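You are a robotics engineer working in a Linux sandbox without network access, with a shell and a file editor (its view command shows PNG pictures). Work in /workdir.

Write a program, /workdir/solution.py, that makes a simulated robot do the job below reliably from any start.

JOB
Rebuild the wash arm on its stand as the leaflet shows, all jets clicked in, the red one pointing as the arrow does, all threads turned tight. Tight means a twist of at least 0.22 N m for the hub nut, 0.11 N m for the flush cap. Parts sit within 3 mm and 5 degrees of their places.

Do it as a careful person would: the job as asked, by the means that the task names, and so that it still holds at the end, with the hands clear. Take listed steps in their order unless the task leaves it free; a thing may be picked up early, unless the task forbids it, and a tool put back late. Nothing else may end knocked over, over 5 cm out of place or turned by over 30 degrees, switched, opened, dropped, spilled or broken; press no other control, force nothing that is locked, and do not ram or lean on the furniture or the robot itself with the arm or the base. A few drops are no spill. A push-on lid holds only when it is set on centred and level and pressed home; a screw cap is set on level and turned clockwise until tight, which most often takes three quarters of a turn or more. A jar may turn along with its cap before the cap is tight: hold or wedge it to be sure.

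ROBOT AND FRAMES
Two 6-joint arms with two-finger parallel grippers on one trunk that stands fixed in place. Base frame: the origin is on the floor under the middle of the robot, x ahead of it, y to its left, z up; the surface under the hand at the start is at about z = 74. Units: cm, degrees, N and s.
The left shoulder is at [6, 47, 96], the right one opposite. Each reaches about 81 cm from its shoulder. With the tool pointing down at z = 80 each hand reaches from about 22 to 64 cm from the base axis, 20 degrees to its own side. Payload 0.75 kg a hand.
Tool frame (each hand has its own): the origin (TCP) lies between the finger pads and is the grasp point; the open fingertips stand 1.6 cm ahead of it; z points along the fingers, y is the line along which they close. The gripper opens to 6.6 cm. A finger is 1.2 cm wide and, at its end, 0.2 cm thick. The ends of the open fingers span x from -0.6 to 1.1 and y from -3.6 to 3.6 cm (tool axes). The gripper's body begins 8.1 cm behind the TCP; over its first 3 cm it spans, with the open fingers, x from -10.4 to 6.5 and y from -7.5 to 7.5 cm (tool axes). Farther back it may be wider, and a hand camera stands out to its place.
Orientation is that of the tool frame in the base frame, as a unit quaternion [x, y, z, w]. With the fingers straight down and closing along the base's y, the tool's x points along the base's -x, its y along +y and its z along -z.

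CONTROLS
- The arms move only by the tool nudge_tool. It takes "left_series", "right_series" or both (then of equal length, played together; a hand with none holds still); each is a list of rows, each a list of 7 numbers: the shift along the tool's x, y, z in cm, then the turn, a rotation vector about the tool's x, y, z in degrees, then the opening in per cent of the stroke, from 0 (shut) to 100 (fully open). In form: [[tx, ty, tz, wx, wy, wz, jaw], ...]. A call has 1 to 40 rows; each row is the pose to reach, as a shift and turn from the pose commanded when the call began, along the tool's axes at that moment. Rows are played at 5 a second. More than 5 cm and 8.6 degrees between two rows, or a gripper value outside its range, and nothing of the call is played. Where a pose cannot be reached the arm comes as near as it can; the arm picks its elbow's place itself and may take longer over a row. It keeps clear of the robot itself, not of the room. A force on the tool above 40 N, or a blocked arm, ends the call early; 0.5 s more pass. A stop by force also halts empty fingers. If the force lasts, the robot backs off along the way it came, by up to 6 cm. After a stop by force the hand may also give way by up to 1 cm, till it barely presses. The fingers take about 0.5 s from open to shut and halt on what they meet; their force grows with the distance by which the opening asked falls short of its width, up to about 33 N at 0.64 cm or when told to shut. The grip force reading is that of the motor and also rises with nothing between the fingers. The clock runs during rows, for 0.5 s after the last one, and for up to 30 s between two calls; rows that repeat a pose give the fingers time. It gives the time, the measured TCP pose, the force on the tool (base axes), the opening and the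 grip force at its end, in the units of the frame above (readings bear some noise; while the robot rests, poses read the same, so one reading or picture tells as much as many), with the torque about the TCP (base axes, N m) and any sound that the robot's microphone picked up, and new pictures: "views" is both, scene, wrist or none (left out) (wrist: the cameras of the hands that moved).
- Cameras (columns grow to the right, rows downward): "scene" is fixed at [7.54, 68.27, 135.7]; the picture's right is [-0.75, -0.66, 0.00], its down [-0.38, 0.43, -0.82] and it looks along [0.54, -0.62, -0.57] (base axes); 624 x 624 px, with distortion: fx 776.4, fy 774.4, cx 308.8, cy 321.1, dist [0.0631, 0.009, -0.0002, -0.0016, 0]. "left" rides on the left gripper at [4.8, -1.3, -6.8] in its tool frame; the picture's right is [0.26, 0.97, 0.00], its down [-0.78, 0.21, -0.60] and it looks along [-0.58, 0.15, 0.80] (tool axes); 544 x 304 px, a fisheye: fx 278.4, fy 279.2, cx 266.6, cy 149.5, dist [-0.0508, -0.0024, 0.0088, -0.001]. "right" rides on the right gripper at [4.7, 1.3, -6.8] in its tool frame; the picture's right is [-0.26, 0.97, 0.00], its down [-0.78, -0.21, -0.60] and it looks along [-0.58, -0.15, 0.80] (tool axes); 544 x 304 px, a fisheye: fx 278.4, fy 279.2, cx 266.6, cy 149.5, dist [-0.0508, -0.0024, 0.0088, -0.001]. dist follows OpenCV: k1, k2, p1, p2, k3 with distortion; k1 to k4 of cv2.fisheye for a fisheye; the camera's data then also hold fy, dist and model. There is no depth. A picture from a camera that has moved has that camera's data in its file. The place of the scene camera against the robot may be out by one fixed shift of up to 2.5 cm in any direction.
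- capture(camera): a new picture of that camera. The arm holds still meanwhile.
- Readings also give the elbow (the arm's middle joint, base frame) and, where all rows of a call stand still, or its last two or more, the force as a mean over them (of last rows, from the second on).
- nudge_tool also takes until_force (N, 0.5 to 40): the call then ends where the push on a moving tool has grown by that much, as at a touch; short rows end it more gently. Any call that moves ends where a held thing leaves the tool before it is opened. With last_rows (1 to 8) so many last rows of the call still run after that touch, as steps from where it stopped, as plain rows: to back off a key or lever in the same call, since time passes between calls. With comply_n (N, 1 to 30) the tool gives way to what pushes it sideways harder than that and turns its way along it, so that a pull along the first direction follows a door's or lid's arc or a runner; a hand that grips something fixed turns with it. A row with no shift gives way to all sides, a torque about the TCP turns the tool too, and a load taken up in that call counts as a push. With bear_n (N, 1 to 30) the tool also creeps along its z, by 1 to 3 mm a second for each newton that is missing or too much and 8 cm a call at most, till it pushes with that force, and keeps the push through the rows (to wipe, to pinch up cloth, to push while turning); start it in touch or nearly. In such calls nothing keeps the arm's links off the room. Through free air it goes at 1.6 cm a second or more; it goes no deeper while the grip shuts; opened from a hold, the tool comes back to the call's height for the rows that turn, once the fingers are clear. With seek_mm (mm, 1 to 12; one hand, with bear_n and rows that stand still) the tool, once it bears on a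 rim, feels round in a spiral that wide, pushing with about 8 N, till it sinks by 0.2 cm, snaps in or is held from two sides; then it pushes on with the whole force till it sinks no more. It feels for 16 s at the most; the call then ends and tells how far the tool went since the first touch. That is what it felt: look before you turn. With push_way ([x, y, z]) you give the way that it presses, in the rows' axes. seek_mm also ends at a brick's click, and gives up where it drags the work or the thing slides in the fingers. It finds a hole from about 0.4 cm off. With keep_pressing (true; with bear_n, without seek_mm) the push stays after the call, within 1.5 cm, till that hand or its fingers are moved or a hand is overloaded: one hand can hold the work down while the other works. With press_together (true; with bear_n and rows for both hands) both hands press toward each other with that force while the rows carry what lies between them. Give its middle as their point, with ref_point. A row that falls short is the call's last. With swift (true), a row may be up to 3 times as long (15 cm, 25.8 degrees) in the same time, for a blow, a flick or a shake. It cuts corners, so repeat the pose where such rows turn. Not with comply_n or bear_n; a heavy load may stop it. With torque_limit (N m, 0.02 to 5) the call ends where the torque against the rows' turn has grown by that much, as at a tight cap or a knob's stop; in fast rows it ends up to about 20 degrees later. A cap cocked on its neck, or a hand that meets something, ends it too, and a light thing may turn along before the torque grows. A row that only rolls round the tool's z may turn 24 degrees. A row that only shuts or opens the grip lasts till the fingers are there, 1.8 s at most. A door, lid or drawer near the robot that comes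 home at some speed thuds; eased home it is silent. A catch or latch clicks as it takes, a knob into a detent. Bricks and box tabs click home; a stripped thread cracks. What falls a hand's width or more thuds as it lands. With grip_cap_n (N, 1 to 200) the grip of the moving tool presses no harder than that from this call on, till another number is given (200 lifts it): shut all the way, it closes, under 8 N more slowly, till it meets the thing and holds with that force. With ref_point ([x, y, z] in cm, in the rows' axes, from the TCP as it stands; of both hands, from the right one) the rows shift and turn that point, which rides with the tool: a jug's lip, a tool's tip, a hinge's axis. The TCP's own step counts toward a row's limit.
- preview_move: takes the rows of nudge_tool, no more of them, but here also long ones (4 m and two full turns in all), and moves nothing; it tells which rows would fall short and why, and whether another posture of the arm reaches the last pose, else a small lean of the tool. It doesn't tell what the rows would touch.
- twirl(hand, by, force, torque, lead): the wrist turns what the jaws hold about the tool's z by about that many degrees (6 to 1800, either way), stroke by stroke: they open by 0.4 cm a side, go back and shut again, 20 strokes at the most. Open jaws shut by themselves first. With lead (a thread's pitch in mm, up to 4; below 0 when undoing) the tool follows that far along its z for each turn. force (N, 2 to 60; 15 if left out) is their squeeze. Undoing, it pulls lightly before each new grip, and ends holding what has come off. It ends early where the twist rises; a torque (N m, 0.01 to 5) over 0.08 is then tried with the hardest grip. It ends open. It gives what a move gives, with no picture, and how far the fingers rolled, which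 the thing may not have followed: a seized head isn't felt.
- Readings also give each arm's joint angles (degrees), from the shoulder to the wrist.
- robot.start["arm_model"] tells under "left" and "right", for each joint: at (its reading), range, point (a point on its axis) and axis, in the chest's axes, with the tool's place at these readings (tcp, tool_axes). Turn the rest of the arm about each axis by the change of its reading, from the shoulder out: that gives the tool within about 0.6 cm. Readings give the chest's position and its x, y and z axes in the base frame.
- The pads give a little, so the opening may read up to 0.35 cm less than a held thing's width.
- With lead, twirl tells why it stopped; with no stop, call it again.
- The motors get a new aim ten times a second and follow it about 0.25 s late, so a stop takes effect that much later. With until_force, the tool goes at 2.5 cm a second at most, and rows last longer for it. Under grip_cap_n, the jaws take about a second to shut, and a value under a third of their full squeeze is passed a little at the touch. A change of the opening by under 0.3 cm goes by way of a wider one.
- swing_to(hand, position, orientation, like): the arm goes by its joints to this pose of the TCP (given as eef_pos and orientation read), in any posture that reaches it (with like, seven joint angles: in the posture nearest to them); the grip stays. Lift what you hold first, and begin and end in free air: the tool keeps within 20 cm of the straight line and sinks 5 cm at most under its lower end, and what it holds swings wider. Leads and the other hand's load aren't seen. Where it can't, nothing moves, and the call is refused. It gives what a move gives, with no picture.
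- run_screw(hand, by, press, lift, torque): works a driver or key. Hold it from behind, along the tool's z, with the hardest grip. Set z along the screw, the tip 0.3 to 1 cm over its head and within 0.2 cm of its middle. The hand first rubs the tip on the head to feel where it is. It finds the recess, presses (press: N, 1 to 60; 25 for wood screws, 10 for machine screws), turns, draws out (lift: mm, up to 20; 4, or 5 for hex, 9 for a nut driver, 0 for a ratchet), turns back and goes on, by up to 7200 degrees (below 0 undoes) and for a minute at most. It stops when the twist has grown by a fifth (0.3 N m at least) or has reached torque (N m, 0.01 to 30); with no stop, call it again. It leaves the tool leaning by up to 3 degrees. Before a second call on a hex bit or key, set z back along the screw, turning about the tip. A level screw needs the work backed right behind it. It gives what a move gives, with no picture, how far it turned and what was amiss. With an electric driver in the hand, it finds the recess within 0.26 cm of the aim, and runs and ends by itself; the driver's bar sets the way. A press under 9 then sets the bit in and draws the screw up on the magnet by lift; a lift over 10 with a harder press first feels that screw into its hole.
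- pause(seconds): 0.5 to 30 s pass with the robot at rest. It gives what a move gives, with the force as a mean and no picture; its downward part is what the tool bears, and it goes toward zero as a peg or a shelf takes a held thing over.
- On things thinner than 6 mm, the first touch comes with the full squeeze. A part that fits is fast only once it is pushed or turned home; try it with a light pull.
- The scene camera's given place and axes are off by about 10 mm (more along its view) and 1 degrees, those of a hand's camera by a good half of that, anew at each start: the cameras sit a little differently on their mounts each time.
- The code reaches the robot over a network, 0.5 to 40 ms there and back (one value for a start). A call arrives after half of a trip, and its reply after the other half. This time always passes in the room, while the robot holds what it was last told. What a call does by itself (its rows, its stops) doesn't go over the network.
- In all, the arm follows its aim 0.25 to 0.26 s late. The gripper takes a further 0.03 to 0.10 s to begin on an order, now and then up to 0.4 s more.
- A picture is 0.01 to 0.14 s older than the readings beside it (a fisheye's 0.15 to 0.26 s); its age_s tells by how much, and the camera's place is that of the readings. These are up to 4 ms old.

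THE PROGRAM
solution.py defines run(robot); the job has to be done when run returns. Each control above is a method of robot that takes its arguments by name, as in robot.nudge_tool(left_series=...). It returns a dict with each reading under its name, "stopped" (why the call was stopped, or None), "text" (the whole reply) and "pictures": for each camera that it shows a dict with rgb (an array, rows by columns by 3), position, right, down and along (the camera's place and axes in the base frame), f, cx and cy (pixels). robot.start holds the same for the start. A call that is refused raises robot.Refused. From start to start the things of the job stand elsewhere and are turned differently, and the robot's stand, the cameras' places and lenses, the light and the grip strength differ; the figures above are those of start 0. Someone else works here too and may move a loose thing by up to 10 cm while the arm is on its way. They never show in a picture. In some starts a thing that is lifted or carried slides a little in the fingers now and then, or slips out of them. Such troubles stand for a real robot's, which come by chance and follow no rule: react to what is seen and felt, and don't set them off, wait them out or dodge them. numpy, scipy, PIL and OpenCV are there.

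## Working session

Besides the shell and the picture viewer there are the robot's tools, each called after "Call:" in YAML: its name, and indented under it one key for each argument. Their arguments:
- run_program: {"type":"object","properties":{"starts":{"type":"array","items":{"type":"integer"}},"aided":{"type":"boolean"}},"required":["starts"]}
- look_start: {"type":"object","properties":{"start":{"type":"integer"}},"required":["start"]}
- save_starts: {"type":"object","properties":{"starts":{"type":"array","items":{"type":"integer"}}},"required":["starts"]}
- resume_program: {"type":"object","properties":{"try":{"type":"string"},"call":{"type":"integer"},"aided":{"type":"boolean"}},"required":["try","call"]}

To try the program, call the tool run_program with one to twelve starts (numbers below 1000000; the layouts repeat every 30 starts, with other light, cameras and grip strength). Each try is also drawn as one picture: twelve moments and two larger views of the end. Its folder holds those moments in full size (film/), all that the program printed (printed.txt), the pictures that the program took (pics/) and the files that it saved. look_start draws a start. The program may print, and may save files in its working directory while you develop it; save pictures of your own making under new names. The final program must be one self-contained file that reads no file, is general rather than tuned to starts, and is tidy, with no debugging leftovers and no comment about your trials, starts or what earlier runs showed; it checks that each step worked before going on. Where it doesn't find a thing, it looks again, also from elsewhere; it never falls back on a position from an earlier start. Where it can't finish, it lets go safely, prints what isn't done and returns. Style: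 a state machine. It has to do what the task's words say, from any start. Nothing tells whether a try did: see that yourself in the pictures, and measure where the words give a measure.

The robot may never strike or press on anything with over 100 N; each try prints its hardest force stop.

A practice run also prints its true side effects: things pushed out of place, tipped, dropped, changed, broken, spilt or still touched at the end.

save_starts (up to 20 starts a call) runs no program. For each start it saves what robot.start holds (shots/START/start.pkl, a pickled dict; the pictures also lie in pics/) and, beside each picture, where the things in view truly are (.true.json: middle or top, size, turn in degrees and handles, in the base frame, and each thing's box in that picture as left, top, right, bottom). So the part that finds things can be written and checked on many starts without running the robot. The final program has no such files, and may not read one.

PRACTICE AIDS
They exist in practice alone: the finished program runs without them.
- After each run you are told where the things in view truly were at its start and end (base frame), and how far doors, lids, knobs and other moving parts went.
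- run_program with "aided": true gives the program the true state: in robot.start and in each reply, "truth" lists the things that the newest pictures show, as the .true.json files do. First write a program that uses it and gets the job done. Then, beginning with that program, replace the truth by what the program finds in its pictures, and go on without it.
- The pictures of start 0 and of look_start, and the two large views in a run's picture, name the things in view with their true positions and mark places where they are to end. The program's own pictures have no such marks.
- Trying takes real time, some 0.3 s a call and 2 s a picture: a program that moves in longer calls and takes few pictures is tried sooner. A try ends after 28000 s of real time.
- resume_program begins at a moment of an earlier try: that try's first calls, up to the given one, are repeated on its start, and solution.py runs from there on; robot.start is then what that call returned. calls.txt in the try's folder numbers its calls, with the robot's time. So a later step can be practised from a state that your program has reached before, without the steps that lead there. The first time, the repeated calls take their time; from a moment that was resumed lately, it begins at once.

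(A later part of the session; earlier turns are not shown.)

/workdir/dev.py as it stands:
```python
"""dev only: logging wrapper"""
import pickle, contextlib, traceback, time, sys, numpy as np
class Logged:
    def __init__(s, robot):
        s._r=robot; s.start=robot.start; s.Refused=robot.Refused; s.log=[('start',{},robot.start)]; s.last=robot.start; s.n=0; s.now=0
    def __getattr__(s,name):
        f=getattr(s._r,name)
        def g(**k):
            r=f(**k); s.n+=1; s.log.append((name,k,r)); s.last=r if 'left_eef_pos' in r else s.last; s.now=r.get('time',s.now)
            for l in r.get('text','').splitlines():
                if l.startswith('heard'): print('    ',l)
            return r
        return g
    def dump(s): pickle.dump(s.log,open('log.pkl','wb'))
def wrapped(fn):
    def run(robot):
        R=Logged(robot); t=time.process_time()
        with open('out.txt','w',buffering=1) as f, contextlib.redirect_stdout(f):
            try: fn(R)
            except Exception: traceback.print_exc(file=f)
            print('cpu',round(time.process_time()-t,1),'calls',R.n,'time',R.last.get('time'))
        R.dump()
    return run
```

```bash
cd /workdir; cat src/h_job.py | head -520
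```

```text
# ---------------------------------------------------------------- the job

# Poses of the left hand's survey, mirrored for the right: x, y, z, yaw, pitch, roll and the opening.
# The last two, with the fingers half shut, serve the calibration.
SURVEY = [(43, 10, 97, -145, -10, -5, STROKE), (50, 22, 92, -90, -15, 0, STROKE), (56, 29, 94, -65, -10, -5, STROKE),
          (54, 23, 93, -60, -5, 0, STROKE), (30, 3, 94, -15, -15, 0, STROKE), (30, 32, 94, -15, -10, -5, STROKE),
          (56, 37, 94, 25, 0, 0, STROKE), (57, 39, 95, 55, -10, 0, STROKE), (53, 35, 94, 70, -15, 0, STROKE),
          (46, 32, 94, 135, -15, -5, STROKE), (44, 24, 88, 10, 12, 15, 2.5), (42, 18, 86, -50, 10, -15, 2.5)]
HOVER, PECK = 0.35, 0.6
MOST_SETBACKS = 6
BORNE_OUT = 0.35    # the support from which a fit is believed

# How far a held part may be from where it is thought to be: along the pads, across them and upward, and its turns.
GRIPPED = (0.2, 0.03, 0.002, 1.0, 2.0, 3.0)
CARRIED = (0.002, 0.03, 0.2, 1.0, 2.0, 3.0)
SLIPPED = (0.25, 0.04, 0.25, 2.0, 10.0, 8.0)

# Where a part that doesn't enter is tried next: away from the arm's shoulder, and to the side.
ASIDES = [(0, 0), (0, 0), (-0.15, 0), (-0.1, 0.15), (-0.1, -0.15), (0.15, 0), (-0.27, 0)]


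class Job:
    """The state machine: each state is a method that gives the next state."""

    def __init__(self, robot):
        self.robot, self.arms = robot, [Arm(robot, side) for side in SIGN]
        self.things, self.doubted, self.fitted = [], set(), {}
        self.setbacks, self.moves, self.surveys = Counter(), Counter(), 0
        self.arm, self.seat, self.ground = self.arms[0], SEATS[0], None
        self.part = self.grasp = self.held = self.origin = self.purpose = None
        self.shift = self.spots = self.spin = None

    def run(self):
        state = self.survey
        while state:
            state = self.step(state)
        undone = [seat.kind.name for seat in SEATS if seat not in self.fitted]
        print("Not done: " + ", ".join(undone) if undone else "The wash arm is rebuilt.")

    def step(self, state):
        try:
            return state()
        except (Trouble, self.robot.Refused, np.linalg.LinAlgError) as trouble:
            print(f"{self.seat.kind.name}, {state.__name__}: {trouble}")
            self.setbacks.update([self.seat, self.part])
            if self.setbacks[self.seat] <= MOST_SETBACKS + 3:
                return self.recover
            return None if state == self.give_up else self.give_up

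    # ---- what is known

    def known(self, kind):
        return [thing for thing in self.things if thing.kind is kind]

    def loose(self, *kinds):
        return [thing for thing in self.things if thing.kind in kinds and thing not in self.fitted.values()]

    def others(self, *things):
        return [thing for thing in self.things if thing not in things]

    @property
    def stand(self):
        return self.known(STAND)[0]

    def place(self, height=0.0):
        """The point at this height over the stand's foot on the axis of the present seat."""
        return self.stand.pose.place([self.seat.x, 0, height])

    def move_stand(self, pose):
        """Takes the stand, with all that is fitted on it, to be at this pose."""
        self.stand.pose = pose
        for seat, part in self.fitted.items():
            part.pose = pose @ flat(seat.x, 0, 0, seat.height)

    def unclicked(self):
        """How many of the fitted jets aren't held by their catches, as the sounds tell."""
        return sum(seat.kind in JETS for seat in self.fitted) - sum(arm.clicks for arm in self.arms)

    def at_seat(self):
        """Whether the part was last known to be on its seat's axis."""
        return norm((self.part.pose.p - self.place())[:2]) < 0.5 and self.part.pose.p[2] > TABLE + 3

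    # ---- looking

    def use(self, arm):
        """Makes room for an arm."""
        self.arm = arm
        for other in self.arms:
            if other is not arm:
                other.park()

    def tour(self, poses):
        views = []
        for arm in self.arms:
            self.use(arm)
            arm.travel(arm.reachable(arm.tool + Z * max(0.0, 93 - arm.tool.p[2])))
            s = SIGN[arm.side]
            for x, y, z, yaw, pitch, roll, opening in poses:
                arm.go(Pose((x, y * s, z), downward(yaw * s, pitch, roll * s)), opening=opening, step=4.0)
                arm.resync()
                views.append(arm.look())
        return views

    def inspect(self, point, distance, sides=(-45, 45)):
        """Pictures of a place from several sides, by the nearer hand."""
        self.use(min(self.arms, key=lambda arm: arm.distance(point) - 8 * (arm is self.arm)))
        arm, views = self.arm, []
        for side in sides:
            tool = viewpoint(arm, point, arm.bearing(point) + side, distance, cloud_of(self.things))
            if tool:
                arm.travel(tool, STROKE)
                views.append(arm.look())
        return views

    def see_stand(self, views, slack):
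        """Refits the stand, which may be off by slack, by what carries the present seat. Gives how well that shows."""
        self.move_stand(flat(*self.stand.pose.p[:2], self.stand.pose.yaw))
        carrier = self.known(self.seat.carrier)[0]
        borne = [part for seat, part in self.fitted.items()
                 if carrier.kind is WASH_ARM and seat.kind in (NUT, CAP, JET) and seat is not self.seat]
        whole = carrier.bearing(borne)
        whole.expect((slack, slack, 0.1, 0.3, 0.3, 4 * slack), pivot=whole.pose.local(self.place(DECK)))
        score = refit(whole, views, self.others(carrier, *borne))
        if score > BORNE_OUT:
            self.move_stand(whole.pose @ carrier.pose.inverse() @ self.stand.pose)
        return score

    def check_stand(self, views, slack, least=BORNE_OUT):
        if self.see_stand(views, slack) < least:
            self.doubted.add(self.stand)
            raise Trouble("the stand isn't where it was")

    def see_part(self, view):
        """Refits the loose part."""
        part, before = self.part, self.part.pose
        level, tilt = (0.005, 0.5) if before.tilt < 1 and part.kind in PARTS else (0.06, 3.0)
        part.expect((0.2, 0.2, level, tilt, tilt, 1.0 if part.kind is WASH_ARM else 5.0), eye=view.eye.p)
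        score = refit(part, [view], self.things)
        if ((score + overlap(part, [view])) / 2 - 0.05 if part.kind.colour else score) < BORNE_OUT:
            part.pose = before
            raise Trouble(f"the {part.kind.name} isn't where it was")

    def see_on_seat(self, part, seat, views, heights):
        """Fits a part from these heights over its seat. Gives its pose in the seat's frame, if it shows there."""
        frame, tries = self.stand.pose @ flat(seat.x, 0, 0, seat.height), []
        for height in heights:
            guess = Thing(part.kind, frame + Z * height, (0.1, 0.1, 0.4, 1.5, 1.5, 1.0 if part.kind is WASH_ARM else 6.0))
            refit(guess, views, self.others(part))
            tries.append(guess)
        best = best_of(tries, lambda guess: merit(guess, views, self.others(part)))[0]
        return frame.inverse() @ best.pose if best.score > BORNE_OUT else None

    def see_held(self, view, usual=CARRIED):
        """Refits the part between the fingers; gives whether it shows there."""
        part, across, up = self.part, view.tool.R[:, 1], way_out(view.tool)
        if part.kind is WASH_ARM:
            usual = (0.2, 0.03, 0.12, 1.0, 4.0, 3.0)
        fits = []
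        for spread, doubt in ((usual, 0), (SLIPPED, 0.1)):
            part.pose = view.tool @ self.held
            part.expect(spread, np.c_[np.cross(across, up), across, up],
                        self.held.local([PAD_MIDDLE, 0, FINGERTIP - 0.5]), view.eye.p)
            fits.append((refit(part, [view], self.things) - doubt, part.pose))
        score, pose = max(fits, key=lambda result: result[0])
        if score > 0.25:
            self.held = view.tool.inverse() @ pose
        part.pose = view.tool @ self.held
        return score > 0.25

    # ---- handling

    def grip(self):
        """Shuts the fingers on the part and checks that they have it."""
        self.arm.grip(0.0)
        if abs(self.arm.width + 0.1 - 2 * GRIPS[self.part.kind].radius) > 0.4:
            raise Trouble(f"the fingers have shut to {self.arm.width} cm on the {self.part.kind.name}")

    def release(self):
        """Opens the fingers as wide as there is room for."""
        width, points = 2 * GRIPS[self.part.kind].radius, cloud_of(self.others(self.part))
        gaps = {opening: clearance_from_above(self.arm.tool, width + 0.9, opening, points)
                for opening in width + np.array([0.9, 1.2, 1.5, 1.8, 2.2])}
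        self.arm.grip(max(opening for opening, gap in gaps.items() if gap >= min(0.3, max(gaps.values()) - 0.03)))
        self.held = None

    def reach_for(self, see):
        """Brings the open fingers round the thing to be gripped, looking on the way."""
        arm, part, grasp = self.arm, self.part, self.grasp

        def over(rise):
            tool = part.pose @ grasp.held.inverse()
            return tool + way_out(tool) * rise
        tips = grasp.tool.place([PAD_MIDDLE, 0, FINGERTIP])[2]
        rise = min(2.5, part.cloud[:, 2].max() - tips + 0.4)
        arm.travel(arm.reachable(over(rise + 4.5)), grasp.opening)
        see(arm.look())
        arm.go(arm.reachable(over(rise + 1.5)))
        for attempt in range(4):
            arm.land(over(rise), 0.12, 3)
            if attempt < 2:
                see(arm.look())
            if attempt or norm((over(rise).p - arm.tool.p)[:2]) < 0.2:
                arm.sink(over(0))
                if (abs(arm.tool.local(over(0).p)) < (0.25, 0.35, 0.22)).all() or attempt == 3:
                    break
                arm.go(arm.reachable(over(rise + 0.5)), step=1.0)

    def lift(self, rise):
        """Lifts the held part. Far out the shoulder can't raise the wash arm, so that is drawn nearer first."""
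        arm, start = self.arm, self.arm.tool
        inward, drawn = -turn(Z * arm.bearing(start.p))[:, 0], 0.0
        if self.part.kind is WASH_ARM:
            for drawn in np.arange(0, 6.1, 1.5):
                arm.go(arm.reachable(start + Z * 1.2 + inward * drawn), step=0.8, relax=False)
                if arm.tool.p[2] > start.p[2] + 0.6:
                    break
            drawn += min(2.5, 5 * overload(arm, arm.tool) + drawn)
        arm.go(arm.reachable(start + Z * rise + inward * drawn), step=0.7)
        arm.resync()

    def sight(self):
        """Takes a picture and checks that the part is still held."""
        view = self.arm.look()
        if not self.see_held(view):
            raise Trouble(f"the {self.part.kind.name} doesn't show between the fingers")
        return [view]

    def carry(self, goal):
        """Takes the held part up, across and down to a tool pose; the wash arm is kept level."""
        arm = self.arm
        if self.part.kind is not WASH_ARM:
            return arm.travel(arm.reachable(goal))
        path = swept(arm, *[tool + Z * (TRAVEL_HEIGHT + 1 - tool.p[2]) for tool in (arm.tool, goal)])
        if path is None:
            raise Trouble("the wash arm can't be kept level on its way")
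        arm.go(*path, arm.reachable(goal), step=2.0)
        arm.resync()

    def tool_at(self, height, aside=0 * Z):
        """The tool's pose that has the held part at this height over the present seat."""
        return self.stand.pose @ flat(self.seat.x, 0, self.spin, height) @ self.held.inverse() + aside

    def height(self):
        return self.stand.pose.local(self.arm.tool.place(self.held.p))[2]

    # ---- states: finding things and deciding

    def survey(self):
        """Calibrates the arms and finds the things; anew if something big was moved meanwhile."""
        for arm in self.arms:
            arm.forget()
        views = self.tour(SURVEY)
        self.things, self.surveys = take_stock(views), self.surveys + 1
        self.doubted = {thing for thing in self.loose(*PARTS) if thing.pose.tilt > 1}
        sound = (len(self.things) >= sum(INVENTORY.values()) - 2
                 and all(stood_still(thing, views, self.things) for thing in self.loose(STAND, ARM_BOARD)))
        return self.choose if sound or self.surveys > 2 else self.survey

    def search(self):
        """Looks over the whole counter anew for all that isn't fitted."""
        views = self.tour(SURVEY[:-2])
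        if not self.fitted:
            self.things = []
        elif self.stand in self.doubted:
            self.refind_stand(views, COUNTER)
        self.things, self.doubted = self.others(*self.loose(WASH_ARM, *PARTS)), set()
        for kind, count in INVENTORY.items():
            if len(self.known(kind)) < count:
                self.things += find(kind, views, COUNTER, self.things, count - len(self.known(kind)))
        if not (self.known(STAND) and self.loose(self.seat.kind)):
            raise Trouble(f"the stand or the {self.seat.kind.name} is nowhere to be seen")
        return self.choose

    def refind_stand(self, views, area):
        found = find(STAND, views, area, self.others(self.stand, *self.fitted.values()))
        if found:
            pose = found[0].pose
            self.move_stand(pose @ flat(0, 0, 180 * (abs(wrap(pose.yaw - self.stand.pose.yaw)) > 90), 0))
            self.doubted.discard(self.stand)
        return found

    def look_again(self):
        """Looks for a thing in doubt from nearby, then from farther off."""
        thing = self.stand if self.stand in self.doubted else self.part
        for distance, reach, sides in ((17, 4, (-45, 45)), (26, 15, (-70, 0, 70)))[thing is self.stand:]:
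            views, area = self.inspect(thing.middle, distance, sides), around(thing.middle, reach)
            if thing is self.stand:
                if self.refind_stand(views, area):
                    return self.choose
            elif views:
                if self.near_seat(views):
                    self.doubted.discard(thing)
                    return self.choose
                for found in find(thing.kind, views, area, self.others(thing)):
                    moved, thing.pose = norm(found.middle - thing.middle), found.pose
                    if distance < 20 or moved < 1:
                        self.doubted.discard(thing)
                    return self.choose
        return self.search

    def near_seat(self, views):
        """Whether a part that was lost near its seat shows on it, at whatever height."""
        part, seat = self.part, self.seat
        if part.kind is not seat.kind or norm((part.pose.p - self.place())[:2]) > 3:
            return False
        off = self.see_on_seat(part, seat, views, np.arange(0, seat.entry - seat.height, 1.0))
        if off:
            part.pose = self.stand.pose @ flat(seat.x, 0, 0, seat.height) @ off
        return off is not None

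    def choose(self):
        """Takes up the next step of the leaflet."""
        seats = [seat for seat in SEATS if seat not in self.fitted]
        if self.unclicked() > 0 and self.setbacks[self.seat] < MOST_SETBACKS - 1:
            return self.look_again if self.stand in self.doubted else self.press_home
        if not seats:
            return self.review if self.setbacks[self.seat] <= MOST_SETBACKS else self.finish
        self.seat = seats[0]
        if self.setbacks[self.seat] > MOST_SETBACKS:
            return self.finish
        if not (self.known(STAND) and self.loose(self.seat.kind)):
            return self.search
        if self.stand in self.doubted:
            return self.look_again
        self.shift, self.ground = plan_drag(self.arms, self.stand, seats, self.loose(WASH_ARM, *BOARDS, *PARTS))
        reach = UPRIGHT_REACH + 1.5 + 12 * math.sin(math.radians(GRIPS[self.seat.kind].lean))
        if (min(arm.distance(self.place()) for arm in self.arms) < reach
                and (self.fitted or self.moves[STAND] > 1 or norm(self.shift) < 3)):
            self.shift, self.ground = 0 * Z, footprint(self.stand.pose, 16, 1.6)
        blocking = in_the_way(self.loose(*PARTS), self.ground) if self.shift.any() or self.seat.kind is WASH_ARM else []
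        if blocking:
            self.part = max(blocking, key=lambda thing: thing.axis[2])
            return self.look_again if self.unsure() else self.plan_clearing
        if self.shift.any():
            return self.drag
        self.part = min(self.loose(self.seat.kind), key=self.effort)
        return self.look_again if self.unsure() else self.plan_fitting

    def effort(self, part):
        """Parts that stand upright within reach of the seat's arm are taken first."""
        arm = min(self.arms, key=lambda arm: arm.distance(self.place()))
        return 0.3 * part.pose.tilt + max(arm.distance(part.middle), 50) + 20 * self.setbacks[part] - 60 * (part is self.part)

    def unsure(self):
        return self.part in self.doubted

    def plan_fitting(self):
        """Plans to take the part straight to its seat. After setbacks it is first moved, so as to be gripped otherwise."""
        self.grasp = plan_fit(self.arms, self.part, self.seat, self.stand.pose, self.others(self.part))
        stuck = self.setbacks[self.part] > 2 * (self.moves[self.part] + 1) and self.part.kind in PARTS and not self.at_seat()
        if self.grasp is None or stuck:
            return self.plan_clearing
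        self.purpose, self.spots = self.insert, []
        return self.pick

    def plan_clearing(self):
        """Plans to set the part down at a free spot from which it can be fitted, upright if that can be."""
        part, others = self.part, self.others(self.part)
        self.moves[part] += 1
        if self.moves[part] > 6 or part.kind is WASH_ARM:
            raise Trouble(f"there is no way to fit the {part.kind.name} from where it is")
        seat = next(seat for seat in SEATS if seat.kind is part.kind and seat not in self.fitted)
        place = self.stand.pose.place([seat.x, 0, 0]) + self.shift
        fitter = min(self.arms, key=lambda arm: arm.distance(place))
        taken_points = np.r_[cloud_of(others), self.ground]
        for arms, upright in (([fitter], True), (self.arms, True), (self.arms, False)):
            self.spots = free_spots(arms, taken_points, (place + part.middle) / 2)
            if not upright:
                self.spots = beds(arms, part.kind, self.spots[:30], others)
            self.grasp = plan_rest(self.arms, part, self.spots, others)
            if self.grasp:
                self.purpose = self.put_down
                return self.pick
        raise Trouble(f"the {part.kind.name} can't be gripped where it is")

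    # ---- states: moving things

    def drag(self):
        """Draws the stand over the counter, by its collar or by the wash arm's hub."""
        self.moves[STAND] += 1
        self.part = self.fitted.get(SEATS[1], self.stand)
        self.grasp, shift = plan_haul(self.arms, self.stand, self.part, self.shift, self.others(self.part))
        if self.grasp is None or self.moves[STAND] > 8:
            raise Trouble("the stand can't be brought within reach")
        arm = self.grasp.arm
        self.use(arm)
        self.reach_for(lambda view: self.check_stand([view], 0.3))
        self.grip()
        start, held, force = arm.tool, arm.tool.inverse() @ self.stand.pose, 8.0
        way, length = shift / norm(shift), norm(shift)
        for _ in range(int(length) + 10):
            gone = (arm.tool.p - start.p) @ way
            if gone > length - 0.7:
                break
            aim = start + way * min(length, gone + 2.0)
            pull = (aim.p - arm.tool.p) * [1, 1, 0]
            stopped = arm.play([arm.pushing(arm.joints(aim), pull / norm(pull) * force + 4 * Z)] * 3)
            force = min(15.0, max(2.0, force - 3 if stopped else force + 0.8 * ((aim.p - arm.tool.p) @ way - 0.5)))
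            if arm.width < 3:
                break
            self.move_stand(flat(*arm.tool.place(held.p)[:2], self.stand.pose.yaw))
        arm.relax()
        self.release()
        arm.withdraw(8.0)
        self.doubted.add(self.stand)
        return self.choose

    def pick(self):
        arm, part = self.grasp.arm, self.part
        self.use(arm)
        arm.snapped = False
        self.reach_for(self.see_part)
        self.grip()
        self.origin, held = part.pose, arm.tool.inverse() @ part.pose
        point = held.place(Z * GRIPS[part.kind].heights[0])
        self.held = held.turned(swing(held.R[:, 2], held.R[:, 2] * [1, 0, 1] / norm(held.R[::2, 2])), point) + -point * Y
        if part.kind in THREADS and self.at_seat():
            self.spin = (self.stand.pose.inverse() @ part.pose).yaw
            return self.screw
        self.see_held(arm.look(), GRIPPED)
        self.lift(3.5)
        self.sight()
        return self.purpose

    def resting_place(self):
        """Where to leave the held part: at a planned spot, at any free one, or where it was taken from."""
        arm, part = self.arm, self.part
        if part.kind is not WASH_ARM:
            ground = footprint(self.stand.pose, 24, 13) if self.stand in self.doubted else self.ground
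            anywhere = free_spots([arm], np.r_[cloud_of(self.others(part)), ground], arm.tool.p, 20)
            for spots in (self.spots, anywhere, [(*spot, yaw) for spot in anywhere[:5] for yaw in range(0, 360, 60)]):
                pose = stowing(arm, part.kind, self.held, spots, self.others(part))[1]
                if pose:
                    return pose
        return self.origin

    def put_down(self):
        arm, part, pose = self.arm, self.part, self.resting_place()
        self.carry(pose @ self.held.inverse() + Z * 3)
        self.see_held(arm.look())
        goal = pose @ self.held.inverse()
        arm.land(goal + Z * 0.4, 0.15, 2)
        arm.sink(goal + Z * -0.25)
        arm.relax()
        part.pose = pose
        self.release()
        arm.withdraw(5.0)
        if pose.tilt > 1:
            self.doubted.add(part)
        return self.choose

    # ---- states: fitting a part

    def insert(self):
        """Brings the held part over its seat, lines it up by sight and tries whether it enters."""
        arm, seat = self.arm, self.seat
        tool = fitting(arm, seat, self.stand.pose, self.held, self.others(self.part), arm.tool, math.inf)[1]
        if tool is None:
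            raise Trouble(f"the {seat.kind.name} can't be fitted as it is held")
        self.spin = (self.stand.pose.inverse() @ tool @ self.held).yaw
        if seat.kind is WASH_ARM and abs(self.spin) > 90:
            self.move_stand(self.stand.pose @ flat(0, 0, 180, 0))
            self.spin = 0.0
        self.carry(self.tool_at(seat.entry + 4.0))
        if self.see_stand(self.sight(), 0.6) < BORNE_OUT:
            arm.go(arm.reachable(self.tool_at(seat.entry + 8.0)))
            self.check_stand(self.sight(), 0.6)
        arm.go(arm.reachable(self.tool_at(seat.entry + 2.0)))
        for away, aside in ASIDES:
            aside = turn(Z * arm.bearing(self.place())) @ [away, aside, 0]
            for _ in range(4):
                arm.land(self.tool_at(seat.entry + HOVER, aside), 0.05)
                self.check_stand(self.sight(), 0.15, least=0.15)
                if norm((self.tool_at(seat.entry + HOVER, aside).place(self.held.p) - arm.tool.place(self.held.p))[:2]) < 0.07:
                    break
            arm.sink(self.tool_at(seat.entry - PECK, aside))
            if self.height() < seat.entry - PECK / 2 or arm.snapped:
                return self.screw if seat.kind in THREADS else self.click if seat.kind in JETS else self.lower
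            self.feel_depth()
            arm.go(arm.reachable(self.tool_at(seat.entry + 1.5)), step=0.7)
            arm.resync()
        raise Trouble(f"the {seat.kind.name} doesn't go on")

    def feel_depth(self):
        """A part that meets its seat too early is farther from the camera than it seemed."""
        ray = self.held.p - camera_mount(self.arm.side, self.arm.errors).p
        early = np.clip(self.height() - self.seat.entry, 0, 0.3)
        if self.seat.kind is not WASH_ARM:
            self.held = self.held + ray * early / max(-self.arm.tool.R[2] @ ray, 0.5 * norm(ray))

    def lower(self):
        """Slides the bush, the wash arm or the washer down the spindle, and rocks it where it catches."""
        arm, seat = self.arm, self.seat
        for rock in (0, 0, 2, -2, 4, -4):
            arm.go(self.tool_at(seat.height - 0.4).turned(turn(Z * rock), self.place()), step=0.4, relax=False)
            if self.height() < seat.height + 0.25:
                arm.relax()
                self.release()
                return self.check
        raise Trouble(f"the {seat.kind.name} sticks on the spindle")

    def click(self):
        """Presses the jet till it snaps in, and lets go while still pressing."""
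        self.push()
        if self.height() > self.seat.height + 0.45 and not self.arm.snapped:
            raise Trouble(f"the {self.seat.kind.name} doesn't go into its hole")
        self.arm.press(4)
        self.release()
        return self.check

    def push(self):
        for force in (5, 8, 11, 14):
            self.arm.press(force)
            if self.arm.snapped:
                break

    def press_home(self):
        """Presses on the jets with the fingertips, the latest first, till none is unclicked."""
```

```bash
cd /workdir; sed -n 520,660p src/h_job.py; cat ed.py build.py devjob.py
```

```text
        """Presses on the jets with the fingertips, the latest first, till none is unclicked."""
        jets = [(seat, part) for seat, part in self.fitted.items() if seat.kind in JETS]
        for self.seat, self.part in reversed(jets):
            top = self.seat.height + JETS[self.seat.kind]
            arm, R = plan_press(self.arms, self.place(top), self.others(self.part))

            def over(rise):
                return Pose(self.place(top + rise) - R @ [PAD_MIDDLE, 0, FINGERTIP], R)
            self.use(arm)
            arm.travel(arm.reachable(over(4.0)), 3.0, TABLE + top + 3)
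            self.check_stand([arm.look()], 0.4)
            arm.go(arm.reachable(over(2.0)), opening=0.0)
            arm.land(over(0.5), 0.1)
            arm.snapped = False
            arm.sink(over(-0.3))
            self.push()
            arm.withdraw(4.0)
            if self.unclicked() <= 0:
                return self.choose
        self.seat, self.part = jets[-1]
        del self.fitted[self.seat]
        raise Trouble("a jet doesn't click in")

    def screw(self):
        """Turns the nut or the cap down, stroke by stroke, and tightens it."""
        arm, seat, thread = self.arm, self.seat, THREADS[self.seat.kind]
        arm.go(self.tool_at(seat.height + 0.2), step=0.3, relax=False)
        height, grip = self.height(), GRIPS[seat.kind]
        self.part.pose, self.held = arm.tool @ self.held, None
        arm.relax()

        def round_by(angle, lead):
            """Readings along a turn about the seat's axis, clockwise from above."""
            start = flat(*self.place()[:2], arm.tool.yaw, self.place(height)[2]) @ Pose((0, 0, 0), turn(Z * 180) @ DOWN)
            start = start @ Pose((-PAD_MIDDLE, 0, grip.beyond - FINGERTIP - grip.heights[0]))
            return [arm.joints(start.turned(turn(-Z * a), self.place()) + -Z * lead * a / 360)
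                    for a in np.linspace(0, angle, 2 + int(abs(angle) / 7.9))[1:]]
        for _ in range(14):
            before = arm.q[5]
            stopped = arm.play([arm.pushing(q, -1.5 * Z) for q in round_by(ROLL_RANGE - before, thread.pitch)],
                               torque_limit=0.12)
            height = max(seat.height, height - thread.pitch * (arm.q[5] - before) / 360)
            while stopped and arm.twist < thread.twist and arm.q[5] < ROLL_RANGE + 10:
                arm.run([arm.command + np.eye(6)[5] * np.clip(0.5 + 7 * (thread.twist - arm.twist), 1.0, 3.0)])
            tight = arm.twist >= thread.twist
            arm.relax()
            if tight:
                self.release()
                return self.check
            arm.grip(2 * (grip.radius + 0.7))
            arm.follow(round_by(-ROLL_RANGE - arm.q[5], 0.0))
            self.grip()
        raise Trouble(f"the {seat.kind.name} doesn't get tight")

    def sits(self, part, seat, views):
        """Whether the views show a part at home on its seat; where they show it off, its pose is noted."""
        off = self.see_on_seat(part, seat, views, [0.0])
        if off is None:
            self.doubted.add(part)
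            return False
        part.pose = self.stand.pose @ flat(seat.x, 0, 0, seat.height) @ off
        askew = abs(off.yaw) if part.kind in (WASH_ARM, DRIVE_JET) else 0.0
        return norm(off.p[:2]) < 0.5 and off.p[2] < 0.32 and max(off.tilt, askew) < 3.5

    def check(self):
        """Draws the hand back and looks whether the part sits."""
        arm, part, seat = self.arm, self.part, self.seat
        arm.withdraw(5.0)
        part.pose = self.stand.pose @ flat(seat.x, 0, 0, seat.height)
        views = [arm.look()]
        self.check_stand(views, 0.4)
        if not self.sits(part, seat, views):
            views = self.inspect(part.middle, 15)
            self.check_stand(views, 0.4)
            if not self.sits(part, seat, views):
                raise Trouble(f"the {part.kind.name} doesn't sit")
        self.doubted.discard(part)
        self.fitted[seat] = part
        self.move_stand(flat(*self.stand.pose.p[:2], self.stand.pose.yaw))
        return self.choose

    # ---- states: ending and setbacks

    def review(self):
        """Looks along the wash arm once more, whether its caps and jets are all still in place."""
        if self.stand in self.doubted:
            return self.look_again
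        for side in (-1, 1):
            views = self.inspect(self.stand.pose.place([9.5 * side, 0, DECK]), 17, (-50, 0, 50))
            for self.seat, self.part in list(self.fitted.items()):
                if self.seat.x * side > 0:
                    self.check_stand(views, 0.3)
                    if not self.sits(self.part, self.seat, views):
                        del self.fitted[self.seat]
                        raise Trouble(f"the {self.part.kind.name} no longer sits")
        return self.finish

    def finish(self):
        for arm in self.arms:
            arm.park()

    def recover(self):
        """Gets the hand clear. A part that is still held is set down; one that isn't is looked for."""
        arm = self.arm
        arm.relax()
        if self.held is not None:
            self.part.pose = arm.tool @ self.held
            if arm.width > 0.8:
                self.lift(max(1.2, TRAVEL_HEIGHT - arm.tool.p[2]))
                return self.put_down
            self.part.pose.p[2] = min(self.part.pose.p[2], TABLE + (self.seat.height if self.at_seat() else 0))
        self.held = None
        arm.grip(min(STROKE, max(arm.opening, arm.width + 1.0)))
        arm.withdraw(5.0)
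        if self.part in self.loose(WASH_ARM, *PARTS):
            self.doubted.add(self.part)
        return self.choose if self.things else self.survey

    def give_up(self):
        """Lowers what is still held till it touches, lets go and draws the hand back."""
        arm = self.arm
        if self.held is not None:
            arm.play([arm.joints(arm.tool + Z * (TABLE - (arm.tool @ self.held).p[2]))], until_force=12)
        arm.grip(min(STROKE, arm.width + 1.5))
        arm.withdraw(6.0)


def run(robot):
    Job(robot).run()
def sub(f,a,b):
    f='/workdir/'+(f if '.' in f else [g for g in __import__('glob').glob('src/*.py',root_dir='/workdir') if g.startswith('src/'+f)][0])
    s=open(f).read(); assert s.count(a)==1,(f,s.count(a),a); open(f,'w').write(s.replace(a,b))
def between(f,a,b,new):
    """replace from a up to (not including) b"""
    f='/workdir/'+(f if '.' in f else [g for g in __import__('glob').glob('src/*.py',root_dir='/workdir') if g.startswith('src/'+f)][0])
    s=open(f).read(); assert s.count(a)==1,(f,s.count(a),a); i=s.index(a); j=s.index(b,i+1) if b else len(s); open(f,'w').write(s[:i]+new+s[j:])
import glob
open('/workdir/main.py','w').write(''.join(open(f).read() for f in sorted(glob.glob('/workdir/src/*.py'))))
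"""dev only: traced job with snapshots"""
import sys, os, io, pickle, time, numpy as np, cv2
sys.path.insert(0,'/workdir')
import main as M
from dev import wrapped
np.set_printoptions(precision=2,suppress=True,linewidth=200)
KINDS={k.name:k for k in (*M.PARTS,M.WASH_ARM,M.STAND,*M.BOARDS)}
class P(pickle.Pickler):
    def persistent_id(s,o):
        if isinstance(o,M.Kind): return o.name
        if o is s.robot: return 'robot'
        if isinstance(o,M.Seat): return M.SEATS.index(o)
class U(pickle.Unpickler):
    def persistent_load(s,i): return s.robot if i=='robot' else M.SEATS[i] if isinstance(i,int) else KINDS[i]
def drawn(v,T,s=2,gam=.8,scene=None):
    im=cv2.resize((255*(v.rgb/255.)**gam).astype(np.uint8),None,fx=s,fy=s,interpolation=cv2.INTER_CUBIC)
    for t in T:
        for e in M.traces(t,[v],scene or T):
            for a,w in zip(e.pixels,e.weights): cv2.circle(im,tuple(np.round(((a+.5)*s-.5)*8).astype(int)),7,(255,0,255) if w==1 else (0,255,255),-1,cv2.LINE_AA,3)
    return im
LAST={}
def spy(name):
    f=getattr(M,name)
    def g(*a,**k):
        LAST[name]=r=f(*a,**k); return r
    setattr(M,name,g)
spy('refit'); spy('merit')
def armspy(name):
    f=getattr(M.Arm,name)
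    def g(s,*a,**k):
        n=s.robot.n; r=f(s,*a,**k)
        if name=='land': print('    land n%d miss'%(s.robot.n-n),a[0].p-s.tool.p)
        if name=='sink': print('    sink miss',a[0].p-s.tool.p)
        if name=='press': print('    press',a[0],s.tool.p,s.snapped,s.clicks)
        if name=='grip': print('    grip %.2f -> %.2f'%(a[0],s.width),s.tool.p,'snap'*s.snapped)
        if name=='play' and (r or k): print('    play',k,r,'q6 %.0f Tz %.2f w %.2f'%(s.q[5],s.twist,s.width),s.tool.p)
        elif name=='play' and len(a[0])==1: print('    step q6 %.1f Tz %.2f w %.2f'%(s.q[5],s.twist,s.width))
        return r
    setattr(M.Arm,name,g)
for n in ('land','sink','press','grip','play'): armspy(n)
class DevJob(M.Job):
    PICS=True
    def pic(s,v,name,T):
        if not s.PICS: return
        os.makedirs('dbg',exist_ok=True); cv2.imwrite('dbg/%04d_%s.jpg'%(s.robot.n,name),drawn(v,T,scene=s.things)[...,::-1],[1,88])
    def step(s,state):
        os.makedirs('snap',exist_ok=True); f=f'snap/{s.robot.n}.pkl'
        if not os.path.exists(f):
            p=P(open(f,'wb')); p.robot=s.robot; p.dump((s,state.__name__)); open('snap/index','a').write(' '.join(map(str,[s.robot.n,*key(getattr(s.robot,'last',None) or s.robot.start)]))+'\n')
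        t=time.process_time(); name=state.__name__
        print('[%d t=%s] %s %s %.1f'%(s.robot.n,s.robot.now,name,s.seat.kind.name,s.seat.x),s.arm.side[0],time.strftime('%H:%M:%S'))
        if name in STOP or (STOP_AT and s.seat is M.SEATS[STOP_AT]): return None
        r=super().step(state)
        if name in('survey','search','look_again'):
            for x in s.things if name!='look_again' else [s.stand]+[s.part]*(s.part is not None): print('   ',x.kind.name,x.middle,'tilt %.0f yaw %.0f'%(x.pose.tilt,x.pose.yaw),'%.2f'%getattr(x,'score',0))
        if r and r.__name__ in('pick','drag'):
            g=s.grasp
            if r.__name__=='pick': print('    plan',g.arm.side,s.part.kind.name,s.part.middle,'tilt %.0f lean %.0f cost %.1f open %.1f'%(s.part.pose.tilt,g.lean,g.cost,g.opening),'q',M.backward(g.arm.side,g.tool).round(),s.purpose.__name__,len(s.spots[0]) if s.spots else '','cpu %.1f'%(time.process_time()-t))
            else: print('    shift',s.shift)
        return r
    def inspect(s,*a,**k):
        V=super().inspect(*a,**k)
        for v in V: s.robot.n+=0
        print('    inspect',len(V)); return V
    def see_stand(s,views,slack):
        b=s.place(M.DECK); y=s.stand.pose.yaw
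        try: return super().see_stand(views,slack)
        finally:
            print('    #%d stand %.2f d'%(s.robot.n,LAST['refit']),s.place(M.DECK)-b,'z %.2f dyaw %.1f tilt %.1f'%(s.place(M.DECK)[2]-M.DECK,M.wrap(s.stand.pose.yaw-y),s.stand.pose.tilt)); s.pic(views[0],'stand',[s.stand,*s.fitted.values()]+[s.part]*(s.held is not None))
    def see_part(s,view):
        b=s.part.middle
        try: super().see_part(view)
        finally:
            print('    #%d part %.2f/%.2f d'%(s.robot.n,LAST['refit'],M.overlap(s.part,[view]) if s.part.kind.colour else 0),s.part.middle-b,'tilt %.1f'%s.part.pose.tilt); s.pic(view,'part',[s.part])
    def see_held(s,view,*a):
        b=s.held
        try: return super().see_held(view,*a)
        finally:
            print('    #%d held %.2f/%.2f'%(s.robot.n,M.support(s.part,[view],s.things),LAST['refit']),s.held.p,'d',s.held.p-b.p,M.turn_of(s.held.R@b.R.T).round(1)); s.pic(view,'held',[s.part])
    def see_on_seat(s,part,seat,views,h):
        r=super().see_on_seat(part,seat,views,h); print('    #%d on seat'%s.robot.n,seat.kind.name,seat.x,'%.2f'%LAST['merit'],r and r.p,r and 'tilt %.1f yaw %.1f'%(r.tilt,r.yaw)); return r
def key(r):
    if 'left_eef_pos' in r: return np.r_[r['left_eef_pos'],r['right_eef_pos'],r['left_gripper_width'],r['right_gripper_width'],r['time']/100]
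    p=list(r['pictures'].values())[0]; return np.r_[p['position'],p['along'],p['rgb'][::8,::8].mean((0,1))/100]
STOP=(); STOP_AT=0
def load(path,robot):
    u=U(open(path,'rb')); u.robot=robot; r=u.load()
    for a in r[0].arms: a.__dict__.setdefault('clicks',0)
    r[0].__dict__.setdefault('surveys',1)
    return r
@wrapped
def run(robot):
    if robot.start.get('time')==0:
        job=DevJob(robot); state=job.survey
    else:
        import glob
        k=key(robot.start); L=[(np.abs(np.array(l.split()[1:],float)-k).sum(),-i,f[:-5]+l.split()[0]+'.pkl') for i,f in enumerate(sorted(glob.glob('/workdir/runs/*/snap/index'))) for l in open(f)]
        d,_,path=min(L); print('resume',path,d); assert d<6; robot.n=int(os.path.basename(path)[:-4]); job,name=load(path,robot); state=getattr(job,name)
        for a in job.arms: c=a.command-a.q; a.read(robot.start); a.command=a.q+c
    while state: state=job.step(state)
def resumed(robot):
    import glob
    k=key(robot.start); L=[(np.abs(np.array(l.split()[1:],float)-k).sum(),-i,f[:-5]+l.split()[0]+'.pkl') for i,f in enumerate(sorted(glob.glob('/workdir/runs/*/snap/index'))) for l in open(f)]
    d,_,path=min(L); print('resume',path,d); assert d<6; robot.n=int(os.path.basename(path)[:-4]); job,name=load(path,robot)
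    for a in job.arms: c=a.command-a.q; a.read(robot.start); a.command=a.q+c
    return job,getattr(job,name)
```

```bash
cd /workdir; cat src/a_base.py src/c_arm.py
```

```text
"""Rebuilds the wash arm on its stand, in the order of the leaflet.

The hand cameras survey the counter, and the same pictures calibrate both arms. Things are
located by fitting the outlines of their shapes to the edges in the pictures. A state machine
then brings the stand within reach and fits one part after the other. Units: cm, degrees, N, s.
"""
import itertools
import math
from collections import Counter, namedtuple

import cv2
import numpy as np
from scipy import ndimage
from scipy.linalg import block_diag
from scipy.spatial import cKDTree
from scipy.spatial.transform import Rotation

# ---------------------------------------------------------------- geometry

X, Y, Z = np.eye(3)
TABLE = 74.0
DOWN = np.diag([-1.0, 1.0, -1.0])


class Trouble(Exception):
    """A step has not worked; the state machine looks again and retries."""


def norm(v):
    return float(np.linalg.norm(v))


def turn(vector):
    """Rotation matrix of a rotation vector."""
    return cv2.Rodrigues(np.radians(np.asarray(vector, float)))[0]


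def turn_of(matrix):
    """Rotation vector of a rotation matrix."""
    return np.degrees(cv2.Rodrigues(np.ascontiguousarray(matrix))[0].ravel())


def wrap(angle):
    return (angle + 180.0) % 360.0 - 180.0


def heading(v):
    return math.degrees(math.atan2(v[1], v[0]))


def angle_between(a, b):
    return math.degrees(math.acos(min(1.0, max(-1.0, float(a @ b)))))


def swing(a, b):
    """The shortest rotation that takes the direction a to the direction b."""
    axis = np.cross(a, b)
    return turn(axis / max(norm(axis), 1e-9) * angle_between(a, b))


class Pose:
    """A frame: its origin p and its axes, the columns of R."""

    def __init__(self, p=(0, 0, 0), R=None):
        self.p = np.array(p, float)
        self.R = np.eye(3) if R is None else R

    def __matmul__(self, other):
        return Pose(self.p + self.R @ other.p, self.R @ other.R)

    def __add__(self, shift):
        return Pose(self.p + shift, self.R)

    def inverse(self):
        return Pose(-self.p @ self.R, self.R.T)

    def place(self, points):
        return np.asarray(points) @ self.R.T + self.p

    def local(self, points):
        return (np.asarray(points) - self.p) @ self.R

    def turned(self, R, about):
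        return Pose(about + R @ (self.p - about), R @ self.R)

    @property
    def yaw(self):
        return heading(self.R[:, 0])

    @property
    def tilt(self):
        return angle_between(self.R[:, 2], Z)


def flat(x, y, yaw=0.0, z=TABLE):
    return Pose((x, y, z), turn(Z * yaw))


# ---------------------------------------------------------------- arm model

SIGN = {"left": 1.0, "right": -1.0}
UPPER_ARM, FOREARM, HAND = np.array([5.955, 0.0, 30.0]), 30.0, 19.97
JOINT_AXES = (Z, Y, Y, Z, Y, Z)
JOINT_LOW = np.array([-170.0, -95.0, 22.0, -100.0, 18.0, -168.0])
JOINT_HIGH = np.array([170.0, 68.0, 160.0, 100.0, 118.0, 168.0])
STIFFNESS = np.array([43.0, 265.0, 227.0, 10.0, 37.0, 10.0])    # N m per radian
REST_OFFSET = np.array([0.0, -0.9, 0.0, 0.0, -0.4, 0.0])        # command less reading, mid-friction
SLIDING_BAND = np.array([0.07, 0.9, 0.3, 0.05, 0.1, 0.1])
STICKING_BAND = np.array([0.3, 1.3, 1.0, 0.5, 0.7, 0.5])
RUN_UP = np.array([0.6, 2.6, 1.6, 1.0, 1.2, 1.0])
LEAST_TURN = np.array([0.22, 0.0, 1.0, 0.4, 0.0, 0.4])
STROKE = 6.6

# An arm's errors: joint zeros, joint flex, place of the shoulder, place of the camera.
ZERO, FLEX, BASE_TURN, BASE_SHIFT, EYE_SHIFT, EYE_TURN = (
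    slice(0, 6), slice(6, 10), slice(10, 13), slice(13, 16), slice(16, 19), slice(19, 22))
ERROR_SPREAD = np.array([1, 0.6, 0.6, 3, 2, 3] + [0.05, 0.1, 0.4, 0.5] + [0.35] * 3 + [0.4] * 3
                        + [0.55] * 3 + [0.4] * 3)


def shoulder(side):
    return np.array([6.0, 47.0 * SIGN[side], 96.0])


def forward(side, q):
    """The tool's pose, and a point and the direction of each joint's axis."""
    p, R, points, axes = shoulder(side), np.eye(3), [], []
    for angle, axis, link in zip(q, JOINT_AXES, (0 * Z, UPPER_ARM, FOREARM * Z, 0 * Z, 0 * Z, HAND * Z)):
        R = R @ turn(axis * angle)
        points.append(p)
        axes.append(R @ axis)
        p = p + R @ link
    return Pose(p, R), np.array(points), np.array(axes)


def backward(side, tool):
    """Joint angles for a tool pose; the arm is stretched out where the pose is too far."""
    wrist = tool.p - tool.R[:, 2] * HAND - shoulder(side)
    upper, offset = norm(UPPER_ARM), math.atan2(UPPER_ARM[0], UPPER_ARM[2])
    cosine = min(1.0, max(-1.0, (wrist @ wrist - upper ** 2 - FOREARM ** 2) / (2 * upper * FOREARM)))
    bend = math.acos(cosine)
    lean = (math.atan2(math.hypot(wrist[0], wrist[1]), wrist[2])
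            - math.atan2(FOREARM * math.sin(bend), upper + FOREARM * cosine))
    M = (turn(Z * heading(wrist)) @ turn(Y * math.degrees(lean + bend))).T @ tool.R
    return np.degrees([math.atan2(wrist[1], wrist[0]), lean - offset, bend + offset,
                       math.atan2(M[1, 2], M[0, 2]), math.acos(min(1.0, M[2, 2])),
                       math.atan2(M[2, 1], -M[2, 0])])


def weight_torques(side, q):
    """Torques of the links' weight on the shoulder, the elbow and the first two wrist joints."""
    tool, points, axes = forward(side, q)
    centres = np.array([points[1:3].mean(0), points[2:4].mean(0), points[4] + tool.R[:, 2] * 7])
    loads = np.array([[0.8, 0.7, 0.9], [0, 0.7, 0.9], [0, 0, 0.9], [0, 0, 0.9]]) * 0.098
    levers = loads @ centres - loads.sum(1)[:, None] * points[1:5]
    return levers[:, 0] * axes[1:5, 1] - levers[:, 1] * axes[1:5, 0]


def camera_mount(side, errors=None):
    """The hand camera in the tool's frame."""
    s = -SIGN[side]
    u, _, v = np.linalg.svd([[-0.2555 * s, -0.776, -0.5767], [0.9668, -0.205 * s, -0.1523 * s],
                             [0.0, -0.5965, 0.8026]])
    mount = Pose((4.79, 1.25 * s, -6.79), u @ v)
    if errors is None:
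        return mount
    return Pose(mount.p + errors[EYE_SHIFT], turn(errors[EYE_TURN]) @ mount.R)


def true_tool(side, errors, q):
    """Where the tool really is at these joint readings."""
    q = q + errors[ZERO] + np.r_[0, errors[FLEX] * weight_torques(side, q), 0]
    return forward(side, q)[0].turned(turn(errors[BASE_TURN]), shoulder(side)) + errors[BASE_SHIFT]


# ---------------------------------------------------------------- arm control

TRAVEL_HEIGHT = TABLE + 15.0


def downward(yaw, pitch=0.0, roll=0.0):
    """Fingers down, the camera looking toward yaw; with pitch the fingers lean that way too."""
    return turn(Z * yaw) @ turn(-Y * pitch) @ turn(X * roll) @ DOWN


def way_out(tool):
    """The direction nearest to straight up that doesn't move the fingers sideways."""
    up = Z - tool.R[:, 1] * tool.R[2, 1]
    return up / norm(up)


class Arm:
    """One arm, moved in the calibrated frame, with its joints' friction allowed for."""

    def __init__(self, robot, side):
        self.robot, self.side = robot, side
        self.forget()
        self.offset = REST_OFFSET.copy()
        self.snapped, self.clicks = False, 0
        self.read(robot.start)
        self.command = self.q.copy()
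        self.opening = self.width

    def forget(self):
        """Drops the calibration."""
        self.errors = np.zeros(len(ERROR_SPREAD))
        self.expected, self.sureness = self.errors.copy(), np.diag(ERROR_SPREAD ** -2.0)

    def read(self, reply):
        def value(name):
            return reply[f"{self.side}_{name}"]
        self.q = backward(self.side, Pose(value("eef_pos"), Rotation.from_quat(value("orientation")).as_matrix()))
        self.width = value("gripper_width")
        self.twist = value("wrist_torque")[2]
        self.listen(reply)

    def listen(self, reply):
        """Counts the jets that snap in, less those that pop out."""
        heard = "".join(line for line in reply["text"].splitlines() if line.startswith("heard"))
        self.clicks += heard.count("snap") - heard.count("pop")
        if "snap" in heard or "pop" in heard:
            self.snapped = heard.rfind("snap") > heard.rfind("pop")

    @property
    def tool(self):
        return true_tool(self.side, self.errors, self.q)

    def distance(self, point):
        return norm((point - shoulder(self.side))[:2])

    def bearing(self, point):
        return heading(point - shoulder(self.side))

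    def joints(self, tool):
        """The readings at which the tool really has this pose."""
        return self.corrected(tool, backward(self.side, tool))

    def corrected(self, tool, ideal):
        q = ideal - self.errors[ZERO]
        for _ in range(2):
            q = q + wrap(ideal - backward(self.side, true_tool(self.side, self.errors, q)))
        return q

    def leeway(self, tool):
        """How far the joints are from their limits at this pose; below 0 it is out of reach."""
        q = backward(self.side, tool) - self.errors[ZERO]
        return float(np.minimum(q - JOINT_LOW, JOINT_HIGH - q).min())

    def rows(self, start, goal):
        """Commands from one to another, in steps that fit into a row."""
        a, b = forward(self.side, start)[0], forward(self.side, goal)[0]
        count = 1 + int(max(norm(a.p - b.p) / 4.7, norm(turn_of(a.R.T @ b.R)) / 8.3))
        between = np.linspace(start, goal, count + 1)
        return [goal] if count == 1 else [q for pair in zip(between, between[1:]) for q in self.rows(*pair)]

    def play(self, commands, opening=None, **options):
        """Sends joint commands as rows. Gives the reason for a stop, if there was one."""
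        if opening is not None:
            self.opening = opening
        jaw = min(100.0, 100.0 * self.opening / STROKE)
        path = [self.command]
        for q in commands:
            path += self.rows(path[-1], q)
        while len(path) > 1:
            origin = forward(self.side, path[0])[0].inverse()
            steps = [origin @ forward(self.side, q)[0] for q in path[1:41]]
            rows = [[round(float(v), 4) for v in (*s.p, *turn_of(s.R), jaw)] for s in steps]
            reply = self.robot.nudge_tool(**{f"{self.side}_series": rows}, **options)
            path = path[len(rows):]
            self.command = path[0]
            self.read(reply)
            if reply["stopped"] or "out of reach" in reply["text"]:
                self.command = self.q.copy()
                return reply["stopped"] or "out of reach"
        return None

    def run(self, commands, opening=None):
        stopped = self.play(commands, opening)
        if stopped:
            raise Trouble(f"the {self.side} arm was stopped: {stopped}")

    def resync(self):
        """In free air the command lies within the joints' friction of the readings."""
        self.command = self.q + REST_OFFSET + np.clip(self.command - self.q - REST_OFFSET, -STICKING_BAND, STICKING_BAND)
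        self.offset = (self.offset + REST_OFFSET) / 2

    def follow(self, path, opening=None, relax=True):
        """Goes through joint readings, leading each joint by its friction."""
        commands, last = [], self.q
        for q in path:
            commands.append(q + self.offset + SLIDING_BAND * np.clip((q - last) / 0.05, -1, 1))
            last = q
        self.run(commands + [commands[-1]] * 2 + [last + self.offset] * relax, opening)

    def line(self, start, goal, step):
        """Readings along a straight line of the TCP, the wrist's joints turning evenly."""
        a, b = backward(self.side, start), backward(self.side, goal)
        rows = 1 + int(max(norm(goal.p - start.p) / step, abs(b - a).max() / 6.5))
        return [self.joints(Pose(start.p + (goal.p - start.p) * t, forward(self.side, a + (b - a) * t)[0].R))
                for t in np.arange(1, rows + 1) / rows]

    def go(self, *goals, opening=None, step=3.0, relax=True):
        path, start = [], self.tool
        for goal in goals:
            path += self.line(start, goal, step)
            start = goal
        self.follow(path, opening, relax)

    def reachable(self, tool):
        """The pose, drawn toward the shoulder as far as the arm's length demands."""
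        inward = -turn(Z * self.bearing(tool.p))[:, 0]
        while backward(self.side, tool)[2] < JOINT_LOW[2] + 3:
            tool = tool + inward * 0.3
        return tool

    def travel(self, goal, opening=None, height=TRAVEL_HEIGHT):
        """Goes up, across and down to a pose in free air."""
        start = self.tool
        over = [self.reachable(t + Z * max(0.0, height - t.p[2])) for t in (start, goal)]
        self.go(*over, goal, opening=opening, step=4.0)
        self.resync()

    def descent(self, goal):
        """The readings at a pose, and the way that each joint turns as the tool sinks there."""
        q = self.joints(goal)
        way = np.where(self.joints(goal + -0.5 * Z) - q < -0.02, -1.0, 1.0)
        return q, way, [q + self.offset + way * (SLIDING_BAND - RUN_UP * k) for k in (1, 1, 0.5, 0.2)]

    def land(self, goal, tolerance=0.08, tries=4):
        """Comes down exactly on a pose: each try has the same run-up and corrects the last one's error."""
        for attempt in range(tries):
            q, way, run_up = self.descent(goal)
            self.run(run_up + [q + self.offset + way * SLIDING_BAND] * 2)
            self.offset = self.offset + np.clip(q - self.q, -1, 1) * (0.35 if attempt else 0.7)
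            miss = goal.p - self.tool.p
            if norm(miss[:2]) < tolerance and abs(miss[2]) < 1.8 * tolerance:
                break

    def sink(self, goal):
        """Goes on down from where it has landed; where it meets something, it leans on it lightly.

        Joints with too little to turn would stick, so they stand still and the others make up for them.
        """
        change = self.joints(goal) - self.q
        still = abs(change) < LEAST_TURN
        tool, points, axes = forward(self.side, self.q + change)
        slopes = np.radians(np.cross(axes, tool.place(Z * (FINGERTIP + 0.5)) - points))
        moving = slopes * ~still[:, None]
        change = change * ~still + np.linalg.solve(moving @ moving.T + 0.005 * np.eye(6), moving @ (change * still @ slopes))
        lead = np.where(still, (self.command - self.q + self.offset) / 2, self.offset + np.sign(change) * SLIDING_BAND)
        shares = np.r_[np.linspace(0, 1, 3 + int(norm(goal.p - self.tool.p) / 1.0))[1:], 1]
        self.run([self.q + lead + change * share for share in shares])

    def pushing(self, q, force):
        """The command under which the tool pushes with a force at these readings."""
        tool, points, axes = forward(self.side, q)
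        bend = np.degrees(np.cross(axes, tool.p - points) @ force / 100 / STIFFNESS)
        return q + self.offset + bend + np.clip(bend / 0.1, -1, 1) * SLIDING_BAND

    def press(self, force, rows=3):
        self.run([self.pushing(self.q, -force * Z)] * rows)

    def relax(self):
        """Takes off any push."""
        self.run([self.q + self.offset] * 2)

    def withdraw(self, rise=4.0):
        """Draws the fingers up, away from what lies between them."""
        self.go(self.reachable(self.tool + way_out(self.tool) * rise), step=1.0)
        self.resync()

    def grip(self, opening):
        self.run([self.command] * 3, opening)

    def look(self):
        self.read(self.robot.pause(seconds=0.5))
        reply = self.robot.capture(camera=self.side)
        self.listen(reply)
        return View(self, reply["pictures"][self.side])

    def park(self):
        home = Pose((29, 46 * SIGN[self.side], TABLE + 23), DOWN)
        if norm(self.tool.p - home.p) > 4:
            self.travel(home, STROKE, TRAVEL_HEIGHT + 3)
```

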